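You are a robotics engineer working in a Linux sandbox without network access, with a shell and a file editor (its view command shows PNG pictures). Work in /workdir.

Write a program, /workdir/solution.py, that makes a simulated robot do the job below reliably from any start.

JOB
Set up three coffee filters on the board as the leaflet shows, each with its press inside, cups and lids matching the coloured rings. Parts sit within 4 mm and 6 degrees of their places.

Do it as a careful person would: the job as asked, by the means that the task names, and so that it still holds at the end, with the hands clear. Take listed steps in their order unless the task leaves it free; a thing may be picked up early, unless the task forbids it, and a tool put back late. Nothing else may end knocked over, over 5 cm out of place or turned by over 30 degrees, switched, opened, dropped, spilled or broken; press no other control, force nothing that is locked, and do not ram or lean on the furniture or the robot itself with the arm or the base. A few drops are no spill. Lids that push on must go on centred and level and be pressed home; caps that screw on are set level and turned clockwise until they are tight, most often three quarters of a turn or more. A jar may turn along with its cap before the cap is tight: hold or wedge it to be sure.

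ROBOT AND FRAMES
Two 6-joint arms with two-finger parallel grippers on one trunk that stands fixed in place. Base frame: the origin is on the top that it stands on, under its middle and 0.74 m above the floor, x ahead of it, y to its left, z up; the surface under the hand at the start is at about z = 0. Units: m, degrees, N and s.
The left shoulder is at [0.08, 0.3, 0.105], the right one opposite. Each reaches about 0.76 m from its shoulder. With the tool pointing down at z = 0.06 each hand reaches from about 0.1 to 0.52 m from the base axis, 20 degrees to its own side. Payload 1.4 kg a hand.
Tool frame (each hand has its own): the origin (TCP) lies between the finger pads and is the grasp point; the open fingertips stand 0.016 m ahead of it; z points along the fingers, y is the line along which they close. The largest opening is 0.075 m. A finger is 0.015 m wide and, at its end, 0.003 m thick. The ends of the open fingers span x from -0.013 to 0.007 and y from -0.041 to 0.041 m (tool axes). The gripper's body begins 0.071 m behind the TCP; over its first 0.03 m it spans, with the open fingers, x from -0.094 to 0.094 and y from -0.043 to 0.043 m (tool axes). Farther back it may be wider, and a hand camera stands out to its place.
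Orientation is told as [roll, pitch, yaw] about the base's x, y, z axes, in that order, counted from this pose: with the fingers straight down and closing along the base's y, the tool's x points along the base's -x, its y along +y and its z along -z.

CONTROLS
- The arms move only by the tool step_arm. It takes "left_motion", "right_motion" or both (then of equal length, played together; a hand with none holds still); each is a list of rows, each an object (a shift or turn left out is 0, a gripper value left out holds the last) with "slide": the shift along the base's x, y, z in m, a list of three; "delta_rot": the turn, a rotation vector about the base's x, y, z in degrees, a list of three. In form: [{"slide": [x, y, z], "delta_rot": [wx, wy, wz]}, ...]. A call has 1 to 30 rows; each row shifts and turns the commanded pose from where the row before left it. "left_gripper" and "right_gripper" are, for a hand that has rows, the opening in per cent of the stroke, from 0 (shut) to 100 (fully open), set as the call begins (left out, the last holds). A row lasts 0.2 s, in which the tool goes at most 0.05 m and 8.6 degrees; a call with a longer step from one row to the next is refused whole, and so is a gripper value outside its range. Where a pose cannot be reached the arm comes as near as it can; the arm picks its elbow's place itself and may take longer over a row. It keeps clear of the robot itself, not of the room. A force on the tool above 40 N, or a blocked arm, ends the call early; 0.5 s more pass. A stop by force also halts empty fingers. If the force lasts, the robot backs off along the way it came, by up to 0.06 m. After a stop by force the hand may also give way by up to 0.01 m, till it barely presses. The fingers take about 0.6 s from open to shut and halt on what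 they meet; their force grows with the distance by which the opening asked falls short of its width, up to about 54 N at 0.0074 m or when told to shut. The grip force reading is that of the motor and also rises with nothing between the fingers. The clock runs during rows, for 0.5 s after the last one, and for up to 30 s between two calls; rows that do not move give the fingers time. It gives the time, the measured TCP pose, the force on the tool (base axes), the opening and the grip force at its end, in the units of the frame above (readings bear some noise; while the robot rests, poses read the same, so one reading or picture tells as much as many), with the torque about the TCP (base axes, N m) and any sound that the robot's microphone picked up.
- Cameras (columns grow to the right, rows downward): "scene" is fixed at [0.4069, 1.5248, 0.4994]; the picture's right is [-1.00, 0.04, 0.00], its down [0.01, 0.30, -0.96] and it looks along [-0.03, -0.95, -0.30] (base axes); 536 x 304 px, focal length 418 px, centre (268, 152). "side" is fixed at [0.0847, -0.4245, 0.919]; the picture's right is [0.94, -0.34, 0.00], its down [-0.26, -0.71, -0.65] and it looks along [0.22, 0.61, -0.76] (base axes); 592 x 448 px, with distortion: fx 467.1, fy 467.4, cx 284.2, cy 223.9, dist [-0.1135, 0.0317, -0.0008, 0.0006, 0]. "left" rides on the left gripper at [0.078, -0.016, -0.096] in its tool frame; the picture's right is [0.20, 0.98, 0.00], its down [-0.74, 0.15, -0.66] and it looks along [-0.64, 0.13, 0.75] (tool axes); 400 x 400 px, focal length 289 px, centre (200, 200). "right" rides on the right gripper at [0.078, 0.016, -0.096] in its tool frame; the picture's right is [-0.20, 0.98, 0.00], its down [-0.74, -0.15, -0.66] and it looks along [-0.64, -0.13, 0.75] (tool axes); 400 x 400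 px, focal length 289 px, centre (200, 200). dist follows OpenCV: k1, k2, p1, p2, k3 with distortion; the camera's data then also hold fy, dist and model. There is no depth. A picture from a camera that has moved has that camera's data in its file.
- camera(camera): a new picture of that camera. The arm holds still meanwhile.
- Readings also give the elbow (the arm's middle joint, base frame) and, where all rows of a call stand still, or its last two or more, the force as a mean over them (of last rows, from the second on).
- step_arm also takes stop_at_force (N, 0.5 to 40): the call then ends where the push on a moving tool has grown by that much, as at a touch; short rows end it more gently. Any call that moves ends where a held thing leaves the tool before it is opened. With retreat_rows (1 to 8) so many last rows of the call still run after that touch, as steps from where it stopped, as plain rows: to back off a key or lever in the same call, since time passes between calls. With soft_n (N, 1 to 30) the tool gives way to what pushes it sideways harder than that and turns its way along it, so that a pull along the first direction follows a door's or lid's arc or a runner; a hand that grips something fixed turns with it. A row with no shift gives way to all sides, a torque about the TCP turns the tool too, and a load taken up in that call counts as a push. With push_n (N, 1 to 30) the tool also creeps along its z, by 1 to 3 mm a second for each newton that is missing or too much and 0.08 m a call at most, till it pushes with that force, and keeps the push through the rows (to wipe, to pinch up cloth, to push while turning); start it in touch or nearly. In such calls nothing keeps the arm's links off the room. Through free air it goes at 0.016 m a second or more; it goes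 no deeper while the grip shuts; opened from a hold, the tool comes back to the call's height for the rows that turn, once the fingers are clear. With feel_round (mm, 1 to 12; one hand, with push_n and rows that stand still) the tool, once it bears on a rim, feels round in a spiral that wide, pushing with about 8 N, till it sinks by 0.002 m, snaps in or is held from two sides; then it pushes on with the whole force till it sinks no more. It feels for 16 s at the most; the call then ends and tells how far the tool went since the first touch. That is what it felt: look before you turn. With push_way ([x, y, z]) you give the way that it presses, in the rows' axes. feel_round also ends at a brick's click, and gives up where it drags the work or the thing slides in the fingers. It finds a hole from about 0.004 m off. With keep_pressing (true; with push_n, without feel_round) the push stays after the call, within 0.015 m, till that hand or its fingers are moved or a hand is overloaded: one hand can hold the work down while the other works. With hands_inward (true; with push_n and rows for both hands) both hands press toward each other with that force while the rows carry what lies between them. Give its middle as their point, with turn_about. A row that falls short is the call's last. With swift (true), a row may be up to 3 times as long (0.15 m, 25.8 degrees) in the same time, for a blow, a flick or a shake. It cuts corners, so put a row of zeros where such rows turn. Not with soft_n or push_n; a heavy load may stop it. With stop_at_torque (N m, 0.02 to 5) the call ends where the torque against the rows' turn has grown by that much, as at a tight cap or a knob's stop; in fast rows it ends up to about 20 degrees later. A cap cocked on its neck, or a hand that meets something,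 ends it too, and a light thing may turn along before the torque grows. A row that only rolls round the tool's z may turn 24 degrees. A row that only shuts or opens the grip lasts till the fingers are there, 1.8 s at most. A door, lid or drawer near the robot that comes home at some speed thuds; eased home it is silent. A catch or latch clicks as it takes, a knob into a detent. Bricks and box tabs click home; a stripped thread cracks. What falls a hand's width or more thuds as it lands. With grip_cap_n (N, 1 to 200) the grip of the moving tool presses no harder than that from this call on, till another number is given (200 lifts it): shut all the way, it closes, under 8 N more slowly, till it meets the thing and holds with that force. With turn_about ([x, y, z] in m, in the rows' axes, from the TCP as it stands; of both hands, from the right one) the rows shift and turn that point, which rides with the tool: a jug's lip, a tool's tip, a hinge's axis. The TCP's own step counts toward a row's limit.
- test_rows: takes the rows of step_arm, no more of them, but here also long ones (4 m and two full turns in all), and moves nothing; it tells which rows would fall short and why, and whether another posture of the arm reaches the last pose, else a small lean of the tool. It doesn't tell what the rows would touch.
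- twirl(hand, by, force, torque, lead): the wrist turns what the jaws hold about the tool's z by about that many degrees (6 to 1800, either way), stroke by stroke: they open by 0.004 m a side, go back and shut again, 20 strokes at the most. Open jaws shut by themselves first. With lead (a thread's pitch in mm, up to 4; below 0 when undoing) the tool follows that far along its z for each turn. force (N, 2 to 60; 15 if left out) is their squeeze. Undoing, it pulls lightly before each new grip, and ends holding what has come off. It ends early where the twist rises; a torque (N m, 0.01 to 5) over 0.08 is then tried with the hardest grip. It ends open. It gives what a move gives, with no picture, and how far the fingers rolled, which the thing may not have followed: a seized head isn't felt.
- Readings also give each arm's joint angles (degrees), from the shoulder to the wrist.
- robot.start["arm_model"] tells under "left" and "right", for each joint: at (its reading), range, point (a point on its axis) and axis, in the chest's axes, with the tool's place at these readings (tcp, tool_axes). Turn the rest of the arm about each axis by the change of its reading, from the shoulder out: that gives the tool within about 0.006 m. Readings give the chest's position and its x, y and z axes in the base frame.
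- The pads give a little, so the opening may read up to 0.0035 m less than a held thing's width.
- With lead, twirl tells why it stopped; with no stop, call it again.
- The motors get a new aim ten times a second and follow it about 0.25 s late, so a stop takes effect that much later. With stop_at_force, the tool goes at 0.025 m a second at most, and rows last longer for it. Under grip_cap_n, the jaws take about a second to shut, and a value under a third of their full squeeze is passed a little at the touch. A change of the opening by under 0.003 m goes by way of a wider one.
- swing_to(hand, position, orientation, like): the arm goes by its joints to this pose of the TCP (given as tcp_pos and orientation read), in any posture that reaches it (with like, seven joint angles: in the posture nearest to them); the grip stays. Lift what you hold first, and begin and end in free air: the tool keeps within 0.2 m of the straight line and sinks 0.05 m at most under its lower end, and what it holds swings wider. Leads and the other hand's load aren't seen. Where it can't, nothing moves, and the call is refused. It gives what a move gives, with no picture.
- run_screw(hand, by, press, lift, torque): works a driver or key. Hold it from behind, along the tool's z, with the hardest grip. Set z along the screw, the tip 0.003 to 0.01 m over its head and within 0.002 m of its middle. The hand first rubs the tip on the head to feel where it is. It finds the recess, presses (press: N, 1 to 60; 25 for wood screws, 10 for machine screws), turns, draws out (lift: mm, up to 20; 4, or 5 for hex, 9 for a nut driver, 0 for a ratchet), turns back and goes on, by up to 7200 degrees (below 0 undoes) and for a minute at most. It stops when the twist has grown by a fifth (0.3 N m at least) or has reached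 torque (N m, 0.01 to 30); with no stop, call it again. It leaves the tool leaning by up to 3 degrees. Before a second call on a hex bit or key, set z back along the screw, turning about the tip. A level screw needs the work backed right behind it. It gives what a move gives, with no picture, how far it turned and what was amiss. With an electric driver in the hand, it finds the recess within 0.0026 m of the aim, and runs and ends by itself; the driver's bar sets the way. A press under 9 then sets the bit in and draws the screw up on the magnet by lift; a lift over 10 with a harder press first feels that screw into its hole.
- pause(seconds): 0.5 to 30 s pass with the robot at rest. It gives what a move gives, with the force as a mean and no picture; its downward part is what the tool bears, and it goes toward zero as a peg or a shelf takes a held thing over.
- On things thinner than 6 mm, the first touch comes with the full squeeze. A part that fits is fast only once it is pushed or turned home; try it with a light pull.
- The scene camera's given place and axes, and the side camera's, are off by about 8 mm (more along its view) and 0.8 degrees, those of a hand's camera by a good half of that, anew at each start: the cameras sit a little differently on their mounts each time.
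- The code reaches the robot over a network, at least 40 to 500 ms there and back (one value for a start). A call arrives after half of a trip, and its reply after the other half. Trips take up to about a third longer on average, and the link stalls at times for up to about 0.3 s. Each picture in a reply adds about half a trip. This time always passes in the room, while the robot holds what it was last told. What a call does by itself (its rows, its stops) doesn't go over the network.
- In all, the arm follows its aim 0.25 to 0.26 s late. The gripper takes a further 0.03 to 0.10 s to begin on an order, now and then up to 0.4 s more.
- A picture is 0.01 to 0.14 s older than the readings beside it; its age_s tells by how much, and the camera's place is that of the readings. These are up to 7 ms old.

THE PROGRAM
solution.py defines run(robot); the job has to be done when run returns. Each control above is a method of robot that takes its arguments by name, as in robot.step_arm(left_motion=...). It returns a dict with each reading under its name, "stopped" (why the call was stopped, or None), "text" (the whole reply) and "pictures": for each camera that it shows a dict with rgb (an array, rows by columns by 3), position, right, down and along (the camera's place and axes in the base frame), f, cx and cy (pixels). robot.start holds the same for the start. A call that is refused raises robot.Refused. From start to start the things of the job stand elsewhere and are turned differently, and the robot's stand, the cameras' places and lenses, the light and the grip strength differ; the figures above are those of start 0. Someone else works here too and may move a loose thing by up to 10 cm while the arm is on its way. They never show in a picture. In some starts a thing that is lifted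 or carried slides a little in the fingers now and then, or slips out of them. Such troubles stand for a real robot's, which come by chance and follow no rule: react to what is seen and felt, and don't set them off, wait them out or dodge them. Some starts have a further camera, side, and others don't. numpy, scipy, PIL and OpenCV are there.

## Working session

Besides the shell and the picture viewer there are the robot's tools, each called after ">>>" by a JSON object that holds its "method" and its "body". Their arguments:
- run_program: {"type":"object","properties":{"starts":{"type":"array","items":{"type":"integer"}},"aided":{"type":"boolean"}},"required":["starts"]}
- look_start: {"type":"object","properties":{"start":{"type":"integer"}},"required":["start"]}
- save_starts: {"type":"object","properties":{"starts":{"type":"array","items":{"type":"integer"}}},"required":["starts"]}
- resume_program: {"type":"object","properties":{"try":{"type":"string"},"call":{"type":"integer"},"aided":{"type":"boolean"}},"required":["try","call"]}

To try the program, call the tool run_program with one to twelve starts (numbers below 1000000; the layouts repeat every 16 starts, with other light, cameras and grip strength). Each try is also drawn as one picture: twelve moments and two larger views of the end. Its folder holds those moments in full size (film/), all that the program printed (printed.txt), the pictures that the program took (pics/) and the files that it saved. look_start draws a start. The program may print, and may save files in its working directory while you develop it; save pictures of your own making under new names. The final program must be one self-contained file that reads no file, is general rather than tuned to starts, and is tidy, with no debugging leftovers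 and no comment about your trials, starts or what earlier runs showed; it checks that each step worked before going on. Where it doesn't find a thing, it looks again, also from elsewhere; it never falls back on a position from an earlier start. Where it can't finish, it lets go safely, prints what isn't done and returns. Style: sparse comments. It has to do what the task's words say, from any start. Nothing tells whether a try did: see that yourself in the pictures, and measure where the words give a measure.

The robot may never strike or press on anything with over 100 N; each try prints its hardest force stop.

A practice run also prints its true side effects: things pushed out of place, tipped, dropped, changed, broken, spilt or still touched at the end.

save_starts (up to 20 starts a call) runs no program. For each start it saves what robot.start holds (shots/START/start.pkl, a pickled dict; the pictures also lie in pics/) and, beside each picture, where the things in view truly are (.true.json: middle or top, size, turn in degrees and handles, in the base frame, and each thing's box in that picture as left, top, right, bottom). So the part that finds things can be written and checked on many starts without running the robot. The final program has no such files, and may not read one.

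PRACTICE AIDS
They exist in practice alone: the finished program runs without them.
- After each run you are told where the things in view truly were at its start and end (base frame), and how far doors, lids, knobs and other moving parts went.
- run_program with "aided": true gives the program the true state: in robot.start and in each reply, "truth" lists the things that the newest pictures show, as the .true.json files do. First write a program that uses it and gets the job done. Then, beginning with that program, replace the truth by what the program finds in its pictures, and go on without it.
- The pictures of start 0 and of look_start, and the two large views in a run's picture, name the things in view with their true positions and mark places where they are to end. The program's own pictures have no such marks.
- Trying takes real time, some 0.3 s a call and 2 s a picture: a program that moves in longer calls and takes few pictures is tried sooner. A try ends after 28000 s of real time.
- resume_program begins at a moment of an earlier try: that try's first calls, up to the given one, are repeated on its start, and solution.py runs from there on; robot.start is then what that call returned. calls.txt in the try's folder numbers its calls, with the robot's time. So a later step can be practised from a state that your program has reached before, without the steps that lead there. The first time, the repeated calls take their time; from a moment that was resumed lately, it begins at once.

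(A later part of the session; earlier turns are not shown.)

```bash
cd /workdir && cat src/a_geom.py src/b_shapes.py src/c_vision.py src/d_world.py
```

```text
"""Sets up three coffee filters: glasses into the board, then cups, presses and lids.

The hand camera is the measuring tool. Outlines of the round parts are fitted in each
picture, and all fits together give the parts' places and the arm's own errors.
"""
import re

import cv2
import numpy as np
from scipy.linalg import block_diag
from scipy.spatial import ConvexHull
from scipy.spatial.transform import Rotation

MM = 1e-3
DEG = np.pi / 180
EX, EY, UP = np.eye(3)
TOOL_DOWN = np.diag([-1.0, 1.0, -1.0])
CROSS = np.cross(np.eye(3), np.eye(3)[:, None]).reshape(3, 9)
JOINTS = [0, 1, 3, 4, 5, 6]
STROKE = 0.075


def dot(a, b):
    return np.einsum('...i,...i', a, b)


def norm(v):
    return np.sqrt(dot(v, v))


def unit(v):
    return v / (norm(v)[..., None] + 1e-12)


def skew(v):
    return (np.asarray(v) @ CROSS).reshape(np.shape(v) + (3,))


def rot(v):
    v = np.asarray(v, float)
    angle, K = norm(v)[..., None, None], skew(unit(v))
    return np.eye(3) + np.sin(angle) * K + (1 - np.cos(angle)) * K @ K


def rotvec(R):
    return Rotation.from_matrix(R).as_rotvec()


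def apply(R, v):
    return (R @ np.asarray(v)[..., None])[..., 0]


def cross(a, b):
    return apply(skew(a), b)


def wrap(a):
    return (a + np.pi) % (2 * np.pi) - np.pi


def within(v, middle, reach):
    return np.clip(v, middle - reach, middle + reach)


def heading(v):
    return np.arctan2(v[..., 1], v[..., 0])


def lean(axis):
    return np.arccos(np.clip(axis[..., 2], -1, 1))


def swing(a, b):
    """The shortest turn that takes direction a to direction b."""
    n = cross(a, b)
    return rot(unit(n) * np.arctan2(norm(n), a @ b))


def tool_axes(yaw, tilt):
    """Jaws closing level, fingers leaning by tilt toward the heading yaw."""
    yaw, tilt = np.broadcast_arrays(yaw, tilt)
    return rot(yaw[..., None] * UP) @ rot(-tilt[..., None] * EY) @ TOOL_DOWN


def read_pose(reply, hand):
    turn = Rotation.from_euler('xyz', reply[hand + '_orientation'], degrees=True)
    return np.array(reply[hand + '_tcp_pos']), turn.as_matrix() @ TOOL_DOWN


class Chain:
    """Kinematics of one arm, in batches, referred to the posture SQUARE."""
    SQUARE = np.array([0, 0, 90, 90, 90, 0]) * DEG

    def __init__(self, start, hand):
        model, chest = start['arm_model'][hand], np.array(start['chest position'])
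        self.limits = np.array(model['range'])[JOINTS] * DEG
        self.at = np.array(model['at'])[JOINTS] * DEG
        self.points = np.array(model['point'])[JOINTS] + chest
        self.axes = unit(np.array(model['axis'])[JOINTS])
        self.tcp, self.R = np.array(model['tcp']) + chest, np.array(model['tool_axes']).T
        self.tcp, _, self.points, axes = self.forward(self.SQUARE)
        self.at, self.axes, self.R = self.SQUARE, axes.round(), TOOL_DOWN
        self.foot = self.points[0] * [1, 1, 0]
        self.points[:, 1] = self.foot[1]
        self.wrist = np.r_[self.points[5, :2], self.points[4, 2]]

    def forward(self, q):
        """Tool place and axes, and each joint's point and axis."""
        q = np.asarray(q)
        R, t = np.broadcast_to(np.eye(3), q.shape[:-1] + (3, 3)), np.zeros(q.shape[:-1] + (3,))
        points, axes = [], []
        for i, (point, axis) in enumerate(zip(self.points, self.axes)):
            points.append(R @ point + t)
            axes.append(R @ axis)
            R = R @ rot((q[..., i, None] - self.at[i]) * axis)
            t = points[-1] - R @ point
        return R @ self.tcp + t, R @ self.R, np.stack(points, -2), np.stack(axes, -2)

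    def inverse(self, p, R):
        """Joint angles, and a margin that shrinks to 0 as the elbow gets too straight to steer."""
        D = R @ self.R.T
        w = p + D @ (self.wrist - self.tcp) - self.foot
        M = rot(-heading(w)[..., None] * UP) @ D
        pitch = np.arctan2(M[..., 0, 2], M[..., 2, 2])
        side = np.arcsin(np.clip(-M[..., 1, 2], -1, 1))
        roll = np.arctan2(M[..., 1, 0], M[..., 1, 1])

        def plane(v):
            return v[..., 2] + 1j * v[..., 0]

        shoulder, elbow, knuckle = self.points[1:4]
        upper, fore = plane(elbow - shoulder), plane(knuckle - elbow)
        goal = (w[..., 2] + 1j * norm(w[..., :2]) - plane(shoulder - self.foot)
                + plane(knuckle - self.wrist) * np.exp(1j * pitch))
        cos = (abs(goal) ** 2 - abs(upper) ** 2 - abs(fore) ** 2) / (2 * abs(upper * fore))
        bend = np.arccos(np.clip(cos, -1, 1))
        d3 = bend - np.angle(fore / upper)
        d2 = np.angle(goal / (upper + fore * np.exp(1j * d3)))
        q = self.at + np.stack([heading(w) * self.axes[0, 2], d2, d3, pitch - d2 - d3,
                                side * self.axes[4, 0], roll * self.axes[5, 2]], -1)
        return q, (bend - 14 * DEG) / 3.5

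    def room(self, q):
        return np.minimum(q - self.limits[:, 0], self.limits[:, 1] - q).min(-1)


class Shape:
    """A part that is round about its upright axis, given as (radius, height) in mm.

    profile runs from the middle of the foot outward and up. marks are further visible
    circles, with a band's width (0: a change of colour). bulk is a set of cylinders (radius,
    bottom, top) that holds the part, and main is the circle by which it is found. lying is
    the lean of its axis, in degrees, when it has toppled over.
    """

    def __init__(self, profile=(), marks=(), bulk=(), main=None, lying=None):
        self.profile = np.reshape(profile, (-1, 2)) * MM
        self.marks = np.reshape(marks, (-1, 3)) * MM
        self.bulk = np.reshape(bulk, (-1, 3)) * MM
        self.main, self.lying = np.array(main) * MM, lying
        self.radius, self.height = np.vstack([self.profile, self.marks[:, :2]]).max(0)

    def under(self, axis):
        """How far the part reaches below its middle when its axis points that way."""
        r, z = self.profile.T
        return (r * norm(axis[..., None, :2]) + (self.height / 2 - z) * axis[..., 2:]).max(-1)

    def outline(self, away, high, scale):
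        """Edge points for an eye at (away, 0, high): place, tangent, line width, circle."""
        rows = []

        def add(r, z, a, tangent, width, circle):
            X = np.stack(np.broadcast_arrays(r * np.cos(a), r * np.sin(a), z), -1)
            rows.append(np.c_[X, np.broadcast_to(tangent, X.shape), np.tile([width, circle], (len(X), 1))])

        def around(r):
            n = int(np.clip(2 * np.pi * r * scale / 3.5, 6, 90))
            a = (np.arange(n) + 0.5) * 2 * np.pi / n
            return a, np.c_[-np.sin(a), np.cos(a), 0 * a]

        r, z = self.profile.T
        dr, dz = np.diff(r), np.diff(z)
        swell, base = dz * away, dz * r[:-1] + dr * (high - z[:-1])
        for k in range(len(dr)):
            if k and dr[k - 1] * dz[k] > dz[k - 1] * dr[k]:
                a, t = around(r[k])
                rim = (swell[k] * np.cos(a) > base[k]) != (swell[k - 1] * np.cos(a) > base[k - 1])
                add(r[k], z[k], a[rim], t[rim], 0, k)
            n = int(np.hypot(dr[k], dz[k] * away / np.hypot(away, high)) * scale / 4)
            if n and swell[k] > abs(base[k]):
                s = (np.arange(n) + 0.5) / n
                for a in np.arccos(base[k] / swell[k]) * np.array([-1, 1]):
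                    t = [dr[k] * np.cos(a), dr[k] * np.sin(a), dz[k]]
                    add(r[k] + s * dr[k], z[k] + s * dz[k], a, unit(np.array(t)), 0, 20 + k)
        if rows:
            edges = np.vstack(rows)
            rows = [edges[~self.blocks(edges[:, :3], np.array([away, 0, high]), 2.5 * MM)]]
        for k, (radius, level, width) in enumerate(self.marks):
            add(radius, level, *around(radius), width, 40 + k)
        return np.vstack(rows)

    def blocks(self, X, eye, skin=0):
        """Which lines of sight from the points X to the eye pass through the part."""
        if not len(self.profile):
            return np.zeros(len(X), bool)
        r, z = self.profile[:-1].T
        dr, dz = np.diff(self.profile, axis=0).T
        dz = np.where(abs(dz) < 1e-5, 1e-5, dz)
        d = unit(eye - X)
        r0, r1 = r + (X[:, 2:] - z) * dr / dz, d[:, 2:] * dr / dz
        a = dot(d[:, :2], d[:, :2])[:, None] - r1 ** 2
        b = dot(X[:, :2], d[:, :2])[:, None] - r0 * r1
        square = b * b - a * (dot(X[:, :2], X[:, :2])[:, None] - r0 ** 2)
        t = (-b + np.sqrt(abs(square)) * np.array([-1, 1])[:, None, None]) / (a + 1e-15)
        s = (X[:, 2:] + t * d[:, 2:] - z) / dz
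        hit = (square > 0) & (s >= 0) & (s <= 1) & (t > skin) & (t < norm(eye - X)[:, None])
        return hit.any((0, 2))


SHAPES = {
    'ring': Shape(marks=[(36, 31.1, 0), (29.75, 31.1, 0)], main=(36, 31)),
    'glass': Shape([(0, 1), (25.1, 1), (29.6, 74)], [(28.4, 73.7, 2.4), (23.2, 21, 0)],
                   bulk=[(30, 0, 75)], main=(28.4, 73.7), lying=86),
    'cup': Shape([(0, 0), (24, 0), (24, 5.3), (37.6, 5.3), (38.9, 8.5), (28.1, 8.5), (28, 57), (27.4, 57.3),
                  (26.6, 22), (0, 22)], bulk=[(39, 0, 10), (29, 0, 58)], main=(27.6, 57.2), lying=102),
    'press': Shape([(0, 1.4), (24.2, 1.4), (24.25, 3), (3.4, 3), (3.4, 16.2), (6.5, 16.2), (6.3, 27.4), (0, 27.4)],
                   bulk=[(25, 0, 3), (7, 0, 28)], main=(24.25, 2.5), lying=125),
    'lid': Shape([(0, 0), (23.2, 0), (23.2, 7.2), (29.6, 7.2), (29.55, 8.1), (22, 11.5), (12, 14.2), (7, 15),
                  (6.95, 27.2), (0, 27.2)], bulk=[(30, 0, 10), (20, 0, 15), (8, 0, 28)], main=(29.6, 7.7), lying=140),
}
COLOURS = ('red', 'gold', 'green')
BOARD = np.array([0.165, 0.056, 0.031])

# Sections of a finger from its tip back: tool z, tool x of its far edge, thickness.
FINGER = np.array([(15.2, -5, 2.5), (-12, -29, 7.5), (-25, -41, 12.7), (-62, -62, 29)]) * MM
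FINGER_EDGE = 6.5 * MM
# Its outline for the hand camera, with y counted from the pad.
FINGER_OUTLINE = np.array([(-41, 1.76, -25.1), (-21.6, 0.2, -4.1), (-5.1, 0, 14.9), (5.75, 0, 15),
                           (6.5, 2.54, 15.15), (6.5, 7.45, -12), (6.7, 12.66, -25.1)]) * MM
PALM = np.array([(-0.094, 0.002), (-0.08, 0.08), (-0.12, -0.067)])


def corners(spans):
    return np.stack(np.meshgrid(*spans), -1).reshape(-1, 3)


def hand_hulls(width):
    """The fingers and the palm as convex bodies in the tool frame."""
    bodies = [corners(PALM)]
    for side in (-1, 1):
        for piece in (FINGER[:2], FINGER[1:]):
            bodies.append([(x, side * (width / 2 + y), z) for z, far, thick in piece
                           for x in (FINGER_EDGE, far) for y in (0, thick)])
    return [ConvexHull(body).equations for body in bodies]


def hull_blocks(planes, X, eye, margin):
    near = planes[:, :3] @ eye + planes[:, 3] - margin
    far = X @ planes[:, :3].T + planes[:, 3] - margin
    t = near / (near - far + 1e-15)
    enter = np.where(near > 0, np.where(far > 0, 2, t), 0).max(1)
    leave = np.where((near <= 0) & (far > 0), t, 1).min(1)
    return enter < leave


def finger_outline(width):
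    points, tangents = [], []
    for side in (-1, 1):
        line = (FINGER_OUTLINE + EY * width / 2) * [1, side, 1]
        for a, b, n in zip(line, line[1:], (7, 8, 6, 3, 12, 8)):
            points.append(a + np.linspace(0.18, 0.82, n)[:, None] * (b - a))
            tangents += [unit(b - a)] * n
    return np.vstack(points), np.array(tangents)


class Picture:
    """One picture of a hand camera; eye and axes are the camera's estimated pose."""

    def __init__(self, data):
        self.f, self.centre = data['f'], np.array([data['cx'], data['cy']]) - 0.5
        rgb = np.asarray(data['rgb'], np.float32)
        self.size = np.array(rgb.shape[1::-1])
        gain = np.clip(200 / np.percentile(rgb.max(2), 85), 0.8, 2.0)
        self.rgb = cv2.GaussianBlur(rgb * np.float32(gain), (0, 0), 0.6)
        energy, _ = grain(self.rgb, 1.0, 1)
        self.floor = 6 + 3 * float(np.percentile(energy, 40))
        self.fine = grain(self.rgb, 0.8, self.floor)[1]
        self.coarse = grain(self.rgb, 1.6, self.floor)[1]
        high, low = self.rgb.max(2), self.rgb.min(2)
        self.table = np.median(self.rgb[(high >= 0.7 * np.percentile(high, 85)) & (low >= 0.55 * high)], 0)
        self.eye, self.axes = np.zeros(3), np.eye(3)

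    def project(self, X):
        Y = (X - self.eye) @ self.axes
        return Y[..., :2] / np.maximum(Y[..., 2:], 0.01) * self.f + self.centre, Y

    def inside(self, X, border=4):
        uv, Y = self.project(X)
        return (Y[..., 2] > 0.03) & ((uv > border) & (uv < self.size - 1 - border)).all(-1)

    def sample(self, uv, image=None):
        maps = uv.reshape(-1, *uv.shape[-2:]).astype(np.float32)
        values = cv2.remap(self.rgb if image is None else image, maps, None,
                           cv2.INTER_CUBIC if image is None else cv2.INTER_LINEAR,
                           borderMode=cv2.BORDER_REPLICATE)
        return values.reshape(*uv.shape[:-1], -1)

    def geometry(self, X, tangent):
        """Pixels, edge normals, and how each pixel moves with its point."""
        uv, Y = self.project(X)
        depth = np.maximum(Y[:, 2], 0.01)[:, None, None]
        flow = (self.axes.T[:2] - Y[:, :2, None] / depth * self.axes[:, 2]) * self.f / depth
        return uv, unit(apply(flow, tangent))[:, ::-1] * [1, -1], flow

    def agreement(self, uv, normal, field):
        """From 1 where an edge runs as expected to -1 where one runs across."""
        twice = np.c_[normal[:, 0] ** 2 - normal[:, 1] ** 2, 2 * normal[:, 0] * normal[:, 1]]
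        return dot(self.sample(uv, field), twice)

    def edges(self, uv, normal, widths, reach):
        """Offset along each normal to the likeliest edge or band, and its weight."""
        offsets = np.arange(-reach - 1, reach + 1.01, 0.5)
        half = np.where(widths > 0, np.maximum(widths / 2, 1.0), 0)[:, None]

        def slope(shift):
            points = uv[:, None] + normal[:, None] * (offsets + shift)[..., None]
            return self.sample(points + normal[:, None] / 2) - self.sample(points - normal[:, None] / 2)

        strength = np.sqrt(np.maximum(dot(slope(half), slope(-half)) * np.where(half > 0, -1, 1), 0))
        before, here, after = strength[:, :-2], strength[:, 1:-1], strength[:, 2:]
        peak = (here >= after) & (here > before)
        best = np.argmax(peak * np.sqrt(here) * np.exp(-0.5 * (offsets[1:-1] / reach) ** 2), 1)
        a, b, c, found = (v[np.arange(len(uv)), best] for v in (before, here, after, peak))
        offset = offsets[1:-1][best] + found * 0.25 * (a - c) / np.minimum(a - 2 * b + c, -1e-6)
        along = np.mean([self.agreement(uv + normal * (offset[:, None] + s), normal, self.fine) for s in (half, -half)], 0)
        return offset, found * np.clip(along / 0.6, 0, 1) * np.clip(b / np.sqrt(self.floor) - 0.7, 0, 1)


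def grain(rgb, blur, floor):
    """Edge energy, and edge direction as a doubled angle that fades below the floor."""
    gx, gy = cv2.Sobel(rgb, -1, 1, 0) / 8, cv2.Sobel(rgb, -1, 0, 1) / 8
    xx, xy, yy = (cv2.GaussianBlur(dot(a, b), (0, 0), blur) for a, b in ((gx, gx), (gx, gy), (gy, gy)))
    return xx + yy, np.dstack([xx - yy, 2 * xy]) / (xx + yy + np.float32(floor))[..., None]


def axis_of(pose):
    """A part's pose is the middle of its foot and the direction of its axis."""
    return unit(pose[3:])


def upright(foot):
    return np.r_[foot, UP]


def doubt(aside, high, tilt):
    """The covariance of a pose, from mm and degrees."""
    return np.diag([aside * MM, aside * MM, high * MM] + [tilt * DEG] * 3) ** 2


def frame_of(pose, toward=EX):
    z = axis_of(pose)
    y = unit(cross(z, toward + 1e-9))
    return np.array([cross(y, z), y, z]).T


class Outline:
    """The edge points of a part that a picture should show."""

    def __init__(self, pic, shape, pose, hidden):
        sight = pic.eye - pose[:3]
        R = frame_of(pose, sight)
        self.scale = pic.f / norm(sight - R[:, 2] * shape.height / 2)
        rows = shape.outline(sight @ R[:, 0], sight @ R[:, 2], self.scale)
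        X = pose[:3] + rows[:, :3] @ R.T
        seen = pic.inside(X)
        if seen.any():
            seen[seen] = ~hidden(X[seen])
        self.share, rows = seen.mean(), rows[seen]
        self.X, self.tangent = X[seen], rows[:, 3:6] @ R.T
        self.uv, self.normal, flow = pic.geometry(self.X, self.tangent)
        arm = self.X - pose[:3]
        turn = -skew(arm) @ skew(R[:, 2])
        self.flow = np.concatenate([flow, flow @ turn], 2)
        self.jacobian = (self.normal[:, None] @ self.flow)[:, 0]
        radial = unit(arm - np.outer(arm @ R[:, 2], R[:, 2]))
        self.swell = np.c_[dot(self.jacobian[:, :3], radial), self.jacobian[:, :3] @ R[:, 2]]
        self.widths, self.circle = rows[:, 6] * abs(self.swell[:, 0]), rows[:, 7]


def search(pic, uv, normal, flow, spread):
    """The change of pose, within what is plausible, that lays an outline best on edges."""
    root = np.linalg.cholesky(spread)
    _, size, ways = np.linalg.svd((normal[:, None] @ flow)[:, 0] @ root, full_matrices=False)
    size, pitch = size / np.sqrt(len(uv)) + 1e-9, 0.9
    while np.prod(2 * (3.2 * size // pitch) + 1) > 12000:
        pitch *= 1.15
    ticks = [np.arange(-(3.2 * s // pitch), 3.2 * s // pitch + 1) * pitch / s for s in size]
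    grid = np.stack(np.meshgrid(*ticks), -1).reshape(-1, len(size))
    grid = grid[norm(grid) < 3.8]
    steps = grid @ ways @ root.T
    some = slice(None, None, len(uv) // 70 + 1)
    moved = uv[some] + np.tensordot(steps, flow[some], (1, 2))
    score = pic.agreement(moved, normal[some], pic.coarse).mean(1)
    return steps[np.argmax(score - 0.006 * dot(grid, grid))]


def settle(jacobian, offset, weight, known, error, tolerance):
    """Robust least squares against a prior; gives the step and the final weights."""
    step = np.zeros(len(known))
    for _ in range(4):
        w = weight / (1 + ((offset - jacobian @ step) / tolerance) ** 2) ** 2 / 0.5 ** 2
        step = np.linalg.solve(jacobian.T * w @ jacobian + known, jacobian.T @ (w * offset) - known @ error)
    return step, w


def whitened(information, pull):
    """Rows and values of unit-noise measurements that hold the same information."""
    size, ways = np.linalg.eigh(information)
    ways, size = ways[:, size > 1e-3], np.sqrt(size[size > 1e-3])
    return ways.T * size[:, None], ways.T @ pull / size


class Fit:
    """A part's pose as one picture shows it, starting from a guess with its covariance."""

    def __init__(self, pic, shape, guess, spread, hidden):
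        self.pose, self.quality, self.support = guess.copy(), 0.0, 0.0
        line = Outline(pic, shape, guess, hidden)
        self.share = line.share
        if len(line.uv) < 12:
            return
        self.pose += search(pic, line.uv, line.normal, line.flow, spread)
        known = np.linalg.inv(spread)
        for reach in (3.5, 2.5, 2.0, 1.5):
            line = Outline(pic, shape, self.pose, hidden)
            if len(line.uv) < 12:
                return
            tolerance = 0.8 + 0.3 * MM * line.scale
            offset, weight = pic.edges(line.uv, line.normal, line.widths, reach)
            step, w = settle(line.jacobian, offset, weight, known, self.pose - guess, tolerance * reach / 1.5)
            self.pose += step
        offset = offset - line.jacobian @ step
        good = weight * (abs(offset) < tolerance)
        self.share, self.quality, self.support = line.share, good.mean(), good.sum()
        self.dbg = line, offset, weight, good

        # Each circle may be a little off in radius and height, and the whole in place.
        blur = np.hypot(0.15 * MM, 0.2 / line.scale)
        own = line.circle[:, None] == np.unique(line.circle)
        slack = np.c_[(own[:, :, None] * line.swell[:, None]).reshape(len(own), -1) * blur,
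                      line.jacobian * np.repeat([blur, 0.3 * DEG], 3)]
        A = np.c_[line.jacobian, slack]
        H, b = A.T * w @ A, A.T @ (w * offset)
        K = np.linalg.solve(H[6:, 6:] + np.eye(len(H) - 6), H[6:, :6])
        self.rows, self.values = whitened(H[:6, :6] - H[:6, 6:] @ K, b[:6] - K.T @ b[6:])
        self.place, self.axis = (self.pose[:3] - pic.eye) @ pic.axes, axis_of(self.pose) @ pic.axes

    def sound(self):
        return self.quality > 0.6 and self.support > 25

    def pose_in(self, pic):
        return np.r_[pic.eye + pic.axes @ self.place, pic.axes @ self.axis]


class Thing:
    def __init__(self, kind, colour, at):
        self.kind, self.colour, self.shape = kind, colour, SHAPES[kind]
        self.slot = slice(at, at + 6)
        self.found, self.base = False, None
        self.hits = self.misses = 0

    def __str__(self):
        return f'{self.colour} {self.kind}' if self.colour else self.kind

    def root(self):
        return self.base.root() if self.base else self


def standing(aside):
    return doubt(aside, 0.15, 0.1)


class World:
    """A Kalman filter over the arm's errors, the camera's mount and the things' poses."""
    OFFSET, STAND, MOUNT, SAG, PLAY, REST = (slice(*s) for s in ((0, 6), (6, 12), (12, 18), (18, 24), (24, 30), (30, 36)))
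    PRIOR = np.r_[[2 * DEG] * 6, [2 * MM] * 3, [0.7 * DEG] * 3, [4 * MM] * 3, [0.35 * DEG] * 3,
                  np.array([0.01, 0.7, 0.7, 2, 2, 2]) * DEG, [0.1 * DEG] * 6, [0.6 * MM] * 3, [0.12 * DEG] * 3]

    def __init__(self, chain, hand):
        self.chain = chain
        side = 1 if hand == 'left' else -1
        along, right = unit(np.array([-0.643, side * 0.133, 0.754])), np.array([side * 0.2025, 0.979, 0])
        down = unit(cross(along, right))
        self.lens, self.lens_axes = np.array([0.0782, -side * 0.0162, -0.0964]), np.array([cross(down, along), down, along]).T
        self.things = [Thing(kind, colour if kind in ('ring', 'cup', 'lid') else None, 36 + 18 * i + 6 * k)
                       for i, kind in enumerate(SHAPES) for k, colour in enumerate(COLOURS)]
        self.x = np.r_[0 * self.PRIOR, np.tile(upright(np.zeros(3)), len(self.things))]
        self.P = block_diag(np.diag(self.PRIOR ** 2), *[standing(20)] * len(self.things))
        self.q, self.way, self.mount_known = np.zeros(6), np.zeros(6), False

    def pose(self, thing):
        return np.r_[self.x[thing.slot][:3], axis_of(self.x[thing.slot])]

    def place(self, thing):
        return self.pose(thing)[:3]

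    def axis(self, thing):
        return self.pose(thing)[3:]

    def of_kind(self, kind):
        return [t for t in self.things if t.kind == kind]

    def stacked(self, ring, kind):
        return next((t for t in self.of_kind(kind) if t.root() is ring), None)

    def put(self, thing, pose, spread):
        """Forgets what was known of a thing and gives it a new pose."""
        s = thing.slot
        self.P[s] = self.P[:, s] = 0
        self.x[s], thing.found, thing.misses = pose, True, 0
        self.loosen(thing, spread)

    def loosen(self, thing, spread):
        self.P[thing.slot, thing.slot] += spread

    def moments(self, q):
        """The weight that each joint carries, roughly, in kg m."""
        p, _, points, axes = self.chain.forward(q)
        masses = ((0.8, points[..., 2, :], 2), (1.2, points[..., 3, :], 3), (1.0, (p + 2 * points[..., 5, :]) / 3, 6))
        return sum(m * dot(axes, cross(c[..., None, :] - points, -UP)) * (np.arange(6) < n) for m, c, n in masses)

    def bend(self, q, way):
        return self.x[self.OFFSET] + self.x[self.SAG] * self.moments(q) + self.x[self.PLAY] * way

    def tool(self, q, way=0):
        """Where the tool and the joints truly are at the joint readings q."""
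        p, R, points, axes = self.chain.forward(q + self.bend(q, way))
        foot, stand, rest = self.chain.foot, self.x[self.STAND], self.x[self.REST]
        B = rot(stand[3:])
        p, points = ((v - foot) @ B.T + foot + stand[:3] + rest[:3] for v in (p, points))
        return p, rot(rest[3:]) @ B @ R, points, axes @ B.T

    def joints(self, p, R, way=0):
        """The joint readings that truly put the tool at a pose, and their room to the limits."""
        foot, stand, rest = self.chain.foot, self.x[self.STAND], self.x[self.REST]
        B = rot(stand[3:])
        q, stretch = self.chain.inverse((p - foot - stand[:3] - rest[:3]) @ B + foot, (rot(rest[3:]) @ B).T @ R)
        q = q - self.bend(q, way)
        return q, np.minimum(self.chain.room(q), stretch)

    def mount(self):
        mount = self.x[self.MOUNT]
        return self.lens + mount[:3], rot(mount[3:]) @ self.lens_axes

    def advance(self, q, way):
        """What the model doesn't explain fades and arises anew as the arm moves."""
        keep = 0.96 * np.exp(-norm(q - self.q) / (30 * DEG))
        s, self.q, self.way = self.REST, q, way
        self.x[s] *= keep
        self.P[s] *= keep
        self.P[:, s] *= keep
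        self.P[s, s] += np.diag(self.PRIOR[s] ** 2) * (1 - keep ** 2)

    def aim(self, pic):
        """Sets the picture's pose, and gives its derivative (shift, turn) by the state."""
        p, R, points, axes = self.tool(self.q, self.way)
        lens, lens_axes = self.mount()
        pic.eye, pic.axes = p + R @ lens, R @ lens_axes

        def about(point):
            return np.block([[np.eye(3), -skew(pic.eye - point)], [np.zeros((3, 3)), np.eye(3)]])

        J = np.zeros((6, len(self.x)))
        J[:, self.OFFSET] = joints = np.c_[cross(axes, pic.eye - points), axes].T
        J[:, self.SAG], J[:, self.PLAY] = joints * self.moments(self.q), joints * self.way
        J[:, self.STAND], J[:, self.REST], J[:, self.MOUNT] = about(self.chain.foot), about(p), block_diag(R, R)
        return J

    def apparent(self, pic, thing, pose):
        """How the pose at which a thing appears in the picture depends on the state."""
        J = self.aim(pic)
        H = np.r_[-J[:3] + skew(pose[:3] - pic.eye) @ J[3:], skew(axis_of(pose)) @ J[3:]]
        if thing:
            H[:, thing.slot] = np.eye(6)
        return H

    def spread(self, pic, thing):
        H = self.apparent(pic, thing, self.pose(thing))
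        return H @ self.P @ H.T

    def update(self, measure, gate=np.inf):
        """measure() gives rows and misfits of unit noise; it is linearised twice."""
        before = self.x.copy()
        for _ in range(2):
            H, misfit = measure()
            misfit = misfit + H @ (self.x - before)
            S = H @ self.P @ H.T + np.eye(len(H))
            if misfit @ np.linalg.solve(S, misfit) > gate:
                self.x = before
                return False
            gain = np.linalg.solve(S, H @ self.P).T
            self.x = before + gain @ misfit
        self.P = self.P - gain @ S @ gain.T
        self.P = (self.P + self.P.T) / 2
        return True

    def absorb(self, pic, thing, fit, gate=30):
        def measure():
            H = self.apparent(pic, thing, self.pose(thing))
            return fit.rows @ H, fit.values + fit.rows @ (fit.pose_in(pic) - self.pose(thing))

        taken = self.update(measure, gate)
        self.aim(pic)
        return taken

    def find_fingers(self, pic, width):
        """Measures the camera's mount by the outline of the open fingers."""
        X, tangent = finger_outline(width)
        s, before = self.MOUNT, self.x.copy()
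        spread = self.P[s, s] + np.diag([0.3 * MM] * 3 + [0.05 * DEG] * 3) ** 2
        for reach in (0, 4, 3, 2, 1.5, 1.5):
            pic.eye, pic.axes = self.mount()
            uv, normal, flow = pic.geometry(X, tangent)
            flow = np.concatenate([-flow, flow @ skew(X - pic.eye)], 2)
            if not reach:
                self.x[s] += search(pic, uv, normal, flow, spread)
                continue
            J = (normal[:, None] @ flow)[:, 0]
            offset, weight = pic.edges(uv, normal, np.zeros(len(uv)), reach)
            step, w = settle(J, offset, weight, np.linalg.inv(spread), (self.x - before)[s], reach)
            self.x[s] += step
        offset, found, self.x = offset - J @ step, self.x[s].copy(), before
        if np.mean(weight * (abs(offset) < 1.2)) > 0.7:
            rows, values = whitened(J.T * w @ J / 4, J.T @ (w * offset) / 4)
            H = np.zeros((len(rows), len(self.x)))
            H[:, s] = rows
            self.mount_known = self.update(lambda: (H, values + rows @ (found - self.x[s])), 40)
```

```bash
cd /workdir && cat src/e_sight.py
```

```text
def circles(pic, shape, blocked):
    """Places on the table where the picture shows the main circle of a shape."""
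    (radius, level), pitch, half = shape.main, 1.6 * MM, 270
    along = pic.axes[:, 2]
    middle = pic.eye + unit(along * [1, 1, 0]) * min(0.3, (pic.eye[2] - level) * np.tan(lean(-along)))
    origin = np.r_[middle[:2] - half * pitch, level]
    K = np.array([[pic.f, 0, pic.centre[0]], [0, pic.f, pic.centre[1]], [0, 0, 1]])
    warp = K @ pic.axes.T @ np.c_[EX * pitch, EY * pitch, origin - pic.eye]
    flat, free = (cv2.warpPerspective(image, warp, (2 * half, 2 * half), flags=cv2.INTER_LINEAR | cv2.WARP_INVERSE_MAP)
                  for image in (pic.rgb, np.float32(~blocked)))
    field = grain(flat, 1.0, pic.floor)[1] * cv2.erode(free, np.ones((5, 5)))[..., None]
    n = int(radius / pitch) + 3
    x, y = np.meshgrid(np.arange(-n, n + 1), np.arange(-n, n + 1))
    band, angle = np.exp(-0.5 * ((np.hypot(x, y) - radius / pitch) / 0.8) ** 2), 2 * np.arctan2(y, x)
    kernel = np.dstack([band * np.cos(angle), band * np.sin(angle)]) / band.sum()
    score = np.pad(cv2.matchTemplate(field, np.float32(kernel), cv2.TM_CCORR), n)
    rows, cols = np.nonzero((score >= cv2.dilate(score, np.ones((9, 9)))) & (score > 0.4))
    order = np.argsort(-score[rows, cols])[:14]
    return [np.r_[origin[:2] + pitch * np.array([cols[i], rows[i]]), 0] for i in order]


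def vague(place, eye, share, tilt):
    """The covariance of a first guess, whose distance is unsure by a share."""
    return doubt(2, 2, tilt) + block_diag(share ** 2 * np.outer(place - eye, place - eye), np.zeros((3, 3)))


def tumbles(pic, shape, places, blocked):
    """Poses, leaning or lying, in which the picture shows a shape resting near one of the places."""
    field, found = pic.coarse * ~blocked[..., None], []
    far, half = np.mean(norm(places - pic.eye)), shape.height / 2
    outlines = [shape.outline(far * np.sin(a), half + far * np.cos(a), pic.f / far) for a in np.arange(2, 180, 4) * DEG]
    outlines = np.array([rows[np.linspace(0, len(rows) - 1, 48).astype(int), :6] for rows in outlines])
    axes = np.array([rot(turn * UP) @ rot(tilt * DEG * EY) @ UP for tilt in (0, 12, 24, 36, 48, 60, shape.lying)
                     for turn in np.linspace(0, 2 * np.pi, int(36 * np.sin(tilt * DEG)) + 1, endpoint=False)])
    shifts = corners([np.arange(-0.025, 0.026, 0.0025)] * 2 + [[0.0]])
    for place in places:
        ray = place + half * UP - pic.eye
        feet = pic.eye + np.outer(place[2] + shape.under(axes) - pic.eye[2], ray / ray[2]) - half * axes
        across = unit(cross(axes, -ray))
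        R = np.stack([cross(across, axes), across, axes], 1)
        rows = outlines[(np.arccos(axes @ unit(-ray)) / (4 * DEG)).astype(int)]
        uv, normal, _ = pic.geometry((feet[:, None] + rows[..., :3] @ R).reshape(-1, 3), (rows[..., 3:] @ R).reshape(-1, 3))
        moves = pic.project(feet[0] + shifts)[0] - pic.project(feet[0])[0]
        score = pic.agreement(np.float32(uv) + np.float32(moves[:, None]), np.float32(normal), field)
        score = score.reshape(len(moves), -1, 48).mean(2)
        for k in np.argsort(-score.max(0))[:3]:
            found.append((score[:, k].max(), np.r_[feet[k] + shifts[np.argmax(score[:, k])], axes[k]]))
    return [pose for _, pose in sorted(found, key=lambda f: -f[0])[:16]]


def tint(pic, shape, pose, hidden, radius, level):
    """Hue, saturation and brightness round a circle of a part; the table counts as grey."""
    a = np.linspace(0, 2 * np.pi, 32, endpoint=False)
    R, ring = frame_of(pose), np.c_[radius * np.cos(a), radius * np.sin(a), np.full(32, level)] * MM
    X = pose[:3] + ring @ R.T
    own = shape.blocks(ring, (pic.eye - pose[:3]) @ R, 2.5 * MM) & (shape is not SHAPES['glass'])
    X = X[pic.inside(X) & ~own & ~hidden(X)]
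    if len(X) < 4:
        return None
    rgb = np.maximum(pic.sample(pic.project(X)[0]), 1) / pic.table
    hue, saturation, value = cv2.cvtColor(np.float32(rgb)[None], cv2.COLOR_RGB2HSV)[0].T
    rich = saturation >= np.median(saturation)
    return np.median((hue[rich] + 60) % 360 - 60), np.median(saturation[rich]), np.median(value)


# Two circles (radius, height) on each kind, and the saturation and brightness that it has there.
SKINS = {
    'ring': (((32.8, 31), 0.2, 1, 0.65, 9), ((43, 31), 0.25, 0.7, 0, 0.9)),
    'glass': (((14, 22), 0, 0.3, 0.85, 9), ((26, 40), 0, 0.5, 0.5, 9)),
    'cup': (((34, 9), 0.5, 1, 0.3, 9), ((12, 58), 0, 1, 0, 0.75)),
    'press': (((16, 3), 0, 0.36, 0.8, 9), ((3, 28.2), 0, 0.36, 0.7, 9)),
    'lid': (((20, 12.5), 0.4, 1, 0.38, 9), ((3, 28.2), 0, 0.33, 0, 1.1)),
}


def identify(pic, kind, pose, hidden):
    """The colour of what has been fitted: '' if it has none, None if it isn't of that kind."""
    for circle, dull, vivid, dark, bright in SKINS[kind][::-1]:
        skin = tint(pic, SHAPES[kind], pose, hidden, *circle)
        if skin is None or not (dull <= skin[1] <= vivid and dark <= skin[2] <= bright):
            return None
    hue, saturation, _ = skin
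    if kind in ('glass', 'press'):
        return '' if kind == 'glass' or saturation < 0.05 or hue > 180 else None
    return COLOURS[int(np.searchsorted([22, 85], hue))] if hue < 200 else None


class Sight:
    """Keeps the world up to date from pictures."""

    def __init__(self, world):
        self.world, self.held, self.grip = world, None, None
        self.pic, self.hulls, self.seen = None, [], {}

    def board(self):
        """The middle of the board's foot and its axes; y points away from the robot."""
        rings = [self.world.place(t) for t in self.world.of_kind('ring') if t.found]
        if len(rings) < 3:
            return None
        middle = np.mean(rings, 0)
        along = unit(max((a - b for a in rings for b in rings), key=norm) * [1, 1, 0])
        along *= np.sign(cross(UP, along) @ (middle - self.world.chain.foot))
        return middle, np.array([along, cross(UP, along), UP]).T

    def hand_blocks(self, X, hulls):
        lens, lens_axes = self.world.mount()
        local = (X - self.pic.eye) @ self.pic.axes @ lens_axes.T + lens
        return np.any([hull_blocks(planes, local, lens, 1.0 * MM) for planes in hulls], 0)

    def hand_mask(self, hulls):
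        pic = self.pic
        uv = np.stack(np.meshgrid(*(np.arange(2, n, 4) for n in pic.size)), -1)
        rays = np.dstack([(uv - pic.centre) / pic.f, np.ones(uv.shape[:2])]).reshape(-1, 3)
        return self.hand_blocks(pic.eye + rays @ pic.axes.T, hulls).reshape(uv.shape[:2]).repeat(4, 0).repeat(4, 1)

    def hider(self, skip=None):
        """A test for points that the hand, the board or another thing hides."""
        def hidden(X):
            eye, out = self.pic.eye, self.hand_blocks(X, self.hulls)
            toward = unit(X.mean(0) - eye)
            for thing in self.world.things:
                pose = self.world.pose(thing)
                if thing.found and thing is not skip and norm(cross(pose[:3] + 0.03 * UP - eye, toward)) < 0.1:
                    R = frame_of(pose)
                    out |= thing.shape.blocks((X - pose[:3]) @ R, (eye - pose[:3]) @ R)
            board = self.board()
            if board and not (skip and skip.kind == 'ring'):
                planes = np.c_[np.r_[np.eye(3), -np.eye(3)], -np.r_[BOARD, BOARD]]
                out |= hull_blocks(planes, (X - board[0]) @ board[1], (eye - board[0]) @ board[1], 0)
            return out
        return hidden

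    def take(self, data, q, way, width):
        self.pic, self.hulls, self.seen = Picture(data), hand_hulls(width), {}
        self.log = []
        if width > STROKE - 4 * MM and not self.world.mount_known:
            self.world.find_fingers(self.pic, width)
        self.world.advance(q, way)
        self.world.aim(self.pic)

    def fit(self, thing):
        spread = self.world.spread(self.pic, thing) + doubt(1.2, 0.5, 0.3)
        return Fit(self.pic, thing.shape, self.world.pose(thing), spread, self.hider(thing))

    def track(self):
        """Measures every known thing in view, and counts a miss for each that is gone."""
        world, pic = self.world, self.pic
        covered = [t.base for t in world.things if t.kind == 'cup']
        ahead = [t for t in world.things if t.found and t is not self.held and t not in covered
                 and pic.inside(world.place(t) + t.shape.main[1] * UP, -60) and norm(world.place(t) - pic.eye) < 0.7]
        doubtful = {}
        for thing in sorted(ahead, key=lambda t: (t.colour is None, norm(world.place(t) - pic.eye))):
            fit = self.fit(thing)
            self.log.append((thing, fit))
            if fit.sound() and (thing.kind != 'glass' or fit.share > 0.5):
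                (self.seen if world.absorb(pic, thing, fit) else doubtful)[thing] = fit
            elif fit.share > 0.7 and fit.quality < (0.6 if thing.hits < 4 else 0.3):
                thing.misses += 1
        for thing, fit in doubtful.items():
            if (fit.quality > 0.7 and fit.share > 0.68) if thing.kind == 'glass' else fit.quality > 0.8:
                world.loosen(thing, doubt(3, 1, 1.5) if thing.base else doubt(3, 0, 0))
                if world.absorb(pic, thing, fit):
                    self.seen[thing] = fit
        for thing in list(self.seen):
            thing.hits, thing.misses = thing.hits + 1, 0
            if not thing.base and any(t.kind == thing.kind and t is not thing and t.found and t.hits >= thing.hits
                                      and norm(world.place(t) - world.place(thing)) < 0.02 for t in self.seen):
                thing.found = False
                del self.seen[thing]
        if self.held:
            world.x[self.held.slot] = self.carried_pose()

    def sightings(self, kinds):
        """Unexplained parts on the table in the picture, the best first."""
        pic, hidden, blocked, found = self.pic, self.hider(), self.hand_mask(self.hulls), []
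        for kind in kinds:
            for place in circles(pic, SHAPES[kind], blocked):
                if not self.plausible(place):
                    continue
                fit = Fit(pic, SHAPES[kind], upright(place), vague(place, pic.eye, 0.02, 3), hidden)
                if fit.sound() and fit.share > 0.65 and fit.quality > {'glass': 0.68, 'ring': 0.8, 'lid': 0.9}.get(kind, 0.85):
                    colour = identify(pic, kind, fit.pose, hidden)
                    self.log.append(((kind, colour), fit))
                    if colour is not None:
                        found.append((kind, colour or None, place, fit))
        return sorted(found, key=lambda f: (f[0] == 'press', -f[3].quality * f[3].support ** 0.3))

    def plausible(self, place):
        """Parts stand within reach, off the leaflet and apart from what is known."""
        return (self.workspace(place) and norm(place - self.pic.eye) < 0.75
                and all(norm((place - self.world.place(t))[:2]) > (0.045 if t in self.seen else 0.025)
                        for t in self.world.things if t.found and not t.misses))

    def workspace(self, X):
        board, reach = self.board(), norm((X - self.world.chain.foot)[..., :2])
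        inside = (reach < 0.82) & (reach > 0.05) & (norm(X[..., :2]) > 0.06)
        return inside & ((X - board[0]) @ board[1][:, 1] < 0.16) if board else inside

    def discover(self, kinds):
        """Gives each unexplained part in view to the thing that it most likely is."""
        world = self.world
        for kind, colour, place, fit in self.sightings(kinds):
            place = fit.pose_in(self.pic)[:3]
            place = (place - (place - self.pic.eye) * place[2] / (place - self.pic.eye)[2]) * [1, 1, 0]
            open_slots = [t for t in world.of_kind(kind) if t.colour == colour and t not in self.seen
                          and t is not self.held and t.base is None and (not t.found or t.misses)]
            if not open_slots or not self.plausible(place):
                continue
            thing = min(open_slots, key=lambda t: norm(world.place(t) - place) if t.found else 0.12)
            before, old = (world.x.copy(), world.P.copy(), thing.found, thing.misses), world.place(thing)
            world.put(thing, upright(place), standing(100))
            if world.absorb(self.pic, thing, fit, 20):
                thing.hits, self.seen[thing] = 1, fit
                for rider in world.things:
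                    if rider.base and rider.root() is thing:
                        world.put(rider, upright(world.place(rider) + world.place(thing) - old), doubt(20, 1, 0.2))
            else:
                world.x, world.P, thing.found, thing.misses = before
                world.aim(self.pic)

    def unexplained(self, blocked, skip):
        """Adds the edges of the known things to a mask."""
        mask = np.uint8(blocked)
        for thing in self.world.things:
            if thing.found and thing is not skip:
                uv = Outline(self.pic, thing.shape, self.world.pose(thing), self.hider(thing)).uv
                for point in uv.round().astype(int).tolist():
                    cv2.circle(mask, point, 2, 1, -1)
        return mask > 0

    def hunt(self, thing, reach):
        """Looks for a part that may lean or lie on anything round the place where it was lost."""
        world, pic, shape, hides = self.world, self.pic, thing.shape, self.hider(thing)
        places = world.place(thing) * [1, 1, 0] + corners([np.arange(-0.3, 0.31, 0.05)] * 2 + [[0.0]])
        places = places[norm((places - world.place(thing))[:, :2]) < reach]
        middle, axes = self.board()
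        tops = [world.place(t) + t.shape.height * UP for t in world.things if t.base]
        places = np.vstack([places, places[(abs((places - middle) @ axes) < BOARD + 0.02).all(1)] + BOARD[2] * UP, *tops])
        places = places[pic.inside(places, 10) & self.workspace(places)]
        if not len(places):
            return
        mask, best = self.unexplained(self.hand_mask(self.hulls), thing), None

        def hidden(X):
            u, v = np.clip(pic.project(X)[0], 0, pic.size - 1).round().astype(int).T
            return hides(X) | mask[v, u]

        for pose in tumbles(pic, shape, places, mask):
            fit = Fit(pic, shape, pose, vague(pose[:3], pic.eye, 0.015, 4), hidden)
            self.log.append(((thing.kind, None), fit))

    def seize(self, part, q, way):
        """From now on the part rides with the camera; the jaws have centred it."""
        world = self.world
        p, R = world.tool(q, way)[:2]
        lens, lens_axes = world.mount()
        pose = world.pose(part)
        foot = (pose[:3] - p) @ R
        foot[1] *= 0.3
        self.held, self.grip, part.base = part, ((foot - lens) @ lens_axes, axis_of(pose) @ R @ lens_axes), None

    def in_tool(self):
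        """The held part's foot and axis in the tool frame."""
        lens, lens_axes = self.world.mount()
        return lens + lens_axes @ self.grip[0], lens_axes @ self.grip[1]

    def carried_pose(self):
        return np.r_[self.pic.eye + self.pic.axes @ self.grip[0], self.pic.axes @ self.grip[1]]

    def watch_grip(self):
        """Measures how the held part sits; it may have slid along the pads or turned between them."""
        pic, part = self.pic, self.held
        guess, R = self.carried_pose(), pic.axes @ self.world.mount()[1].T
        level, hidden = GRASPS[part.kind].level, self.hider(part)
        pivot = guess[:3] + level * axis_of(guess)

        def attempt(angle, slip, twist):
            axis = rot(angle * R[:, 1]) @ axis_of(guess)
            turn = np.r_[cross(R[:, 1], -axis * level), cross(R[:, 1], axis)]
            ways = np.array([np.r_[R[:, 0], 0, 0, 0] * slip, np.r_[R[:, 2], 0, 0, 0] * slip, turn * twist])
            return Fit(pic, part.shape, np.r_[pivot - level * axis, axis], ways.T @ ways + doubt(0.7, 0.7, 0.7), hidden)

        fit = attempt(0, 0.7 * MM, 1 * DEG)
        if fit.share > 0.5 and fit.quality < (0.72 if part.kind == 'glass' else 0.85):
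            other = max((attempt(angle * DEG, 4 * MM, 4 * DEG) for angle in range(-48, 49, 8)),
                        key=lambda f: f.quality * min(f.share, 0.7))
            fit = other if other.sound() and other.quality > fit.quality + 0.05 else fit
        self.log.append((part, fit))
        if fit.sound():
            self.grip, self.seen[part] = (fit.place, fit.axis), fit
        self.world.x[part.slot] = self.carried_pose()

    def let_go(self, foot, base):
        part, self.held = self.held, None
        self.world.put(part, upright(foot), doubt(1.2, 1.2, 1.5) if base else standing(3))
        part.base = base
        while base and base.base:
            self.world.loosen(base, doubt(0.5, 0, 0))
            base = base.base
```

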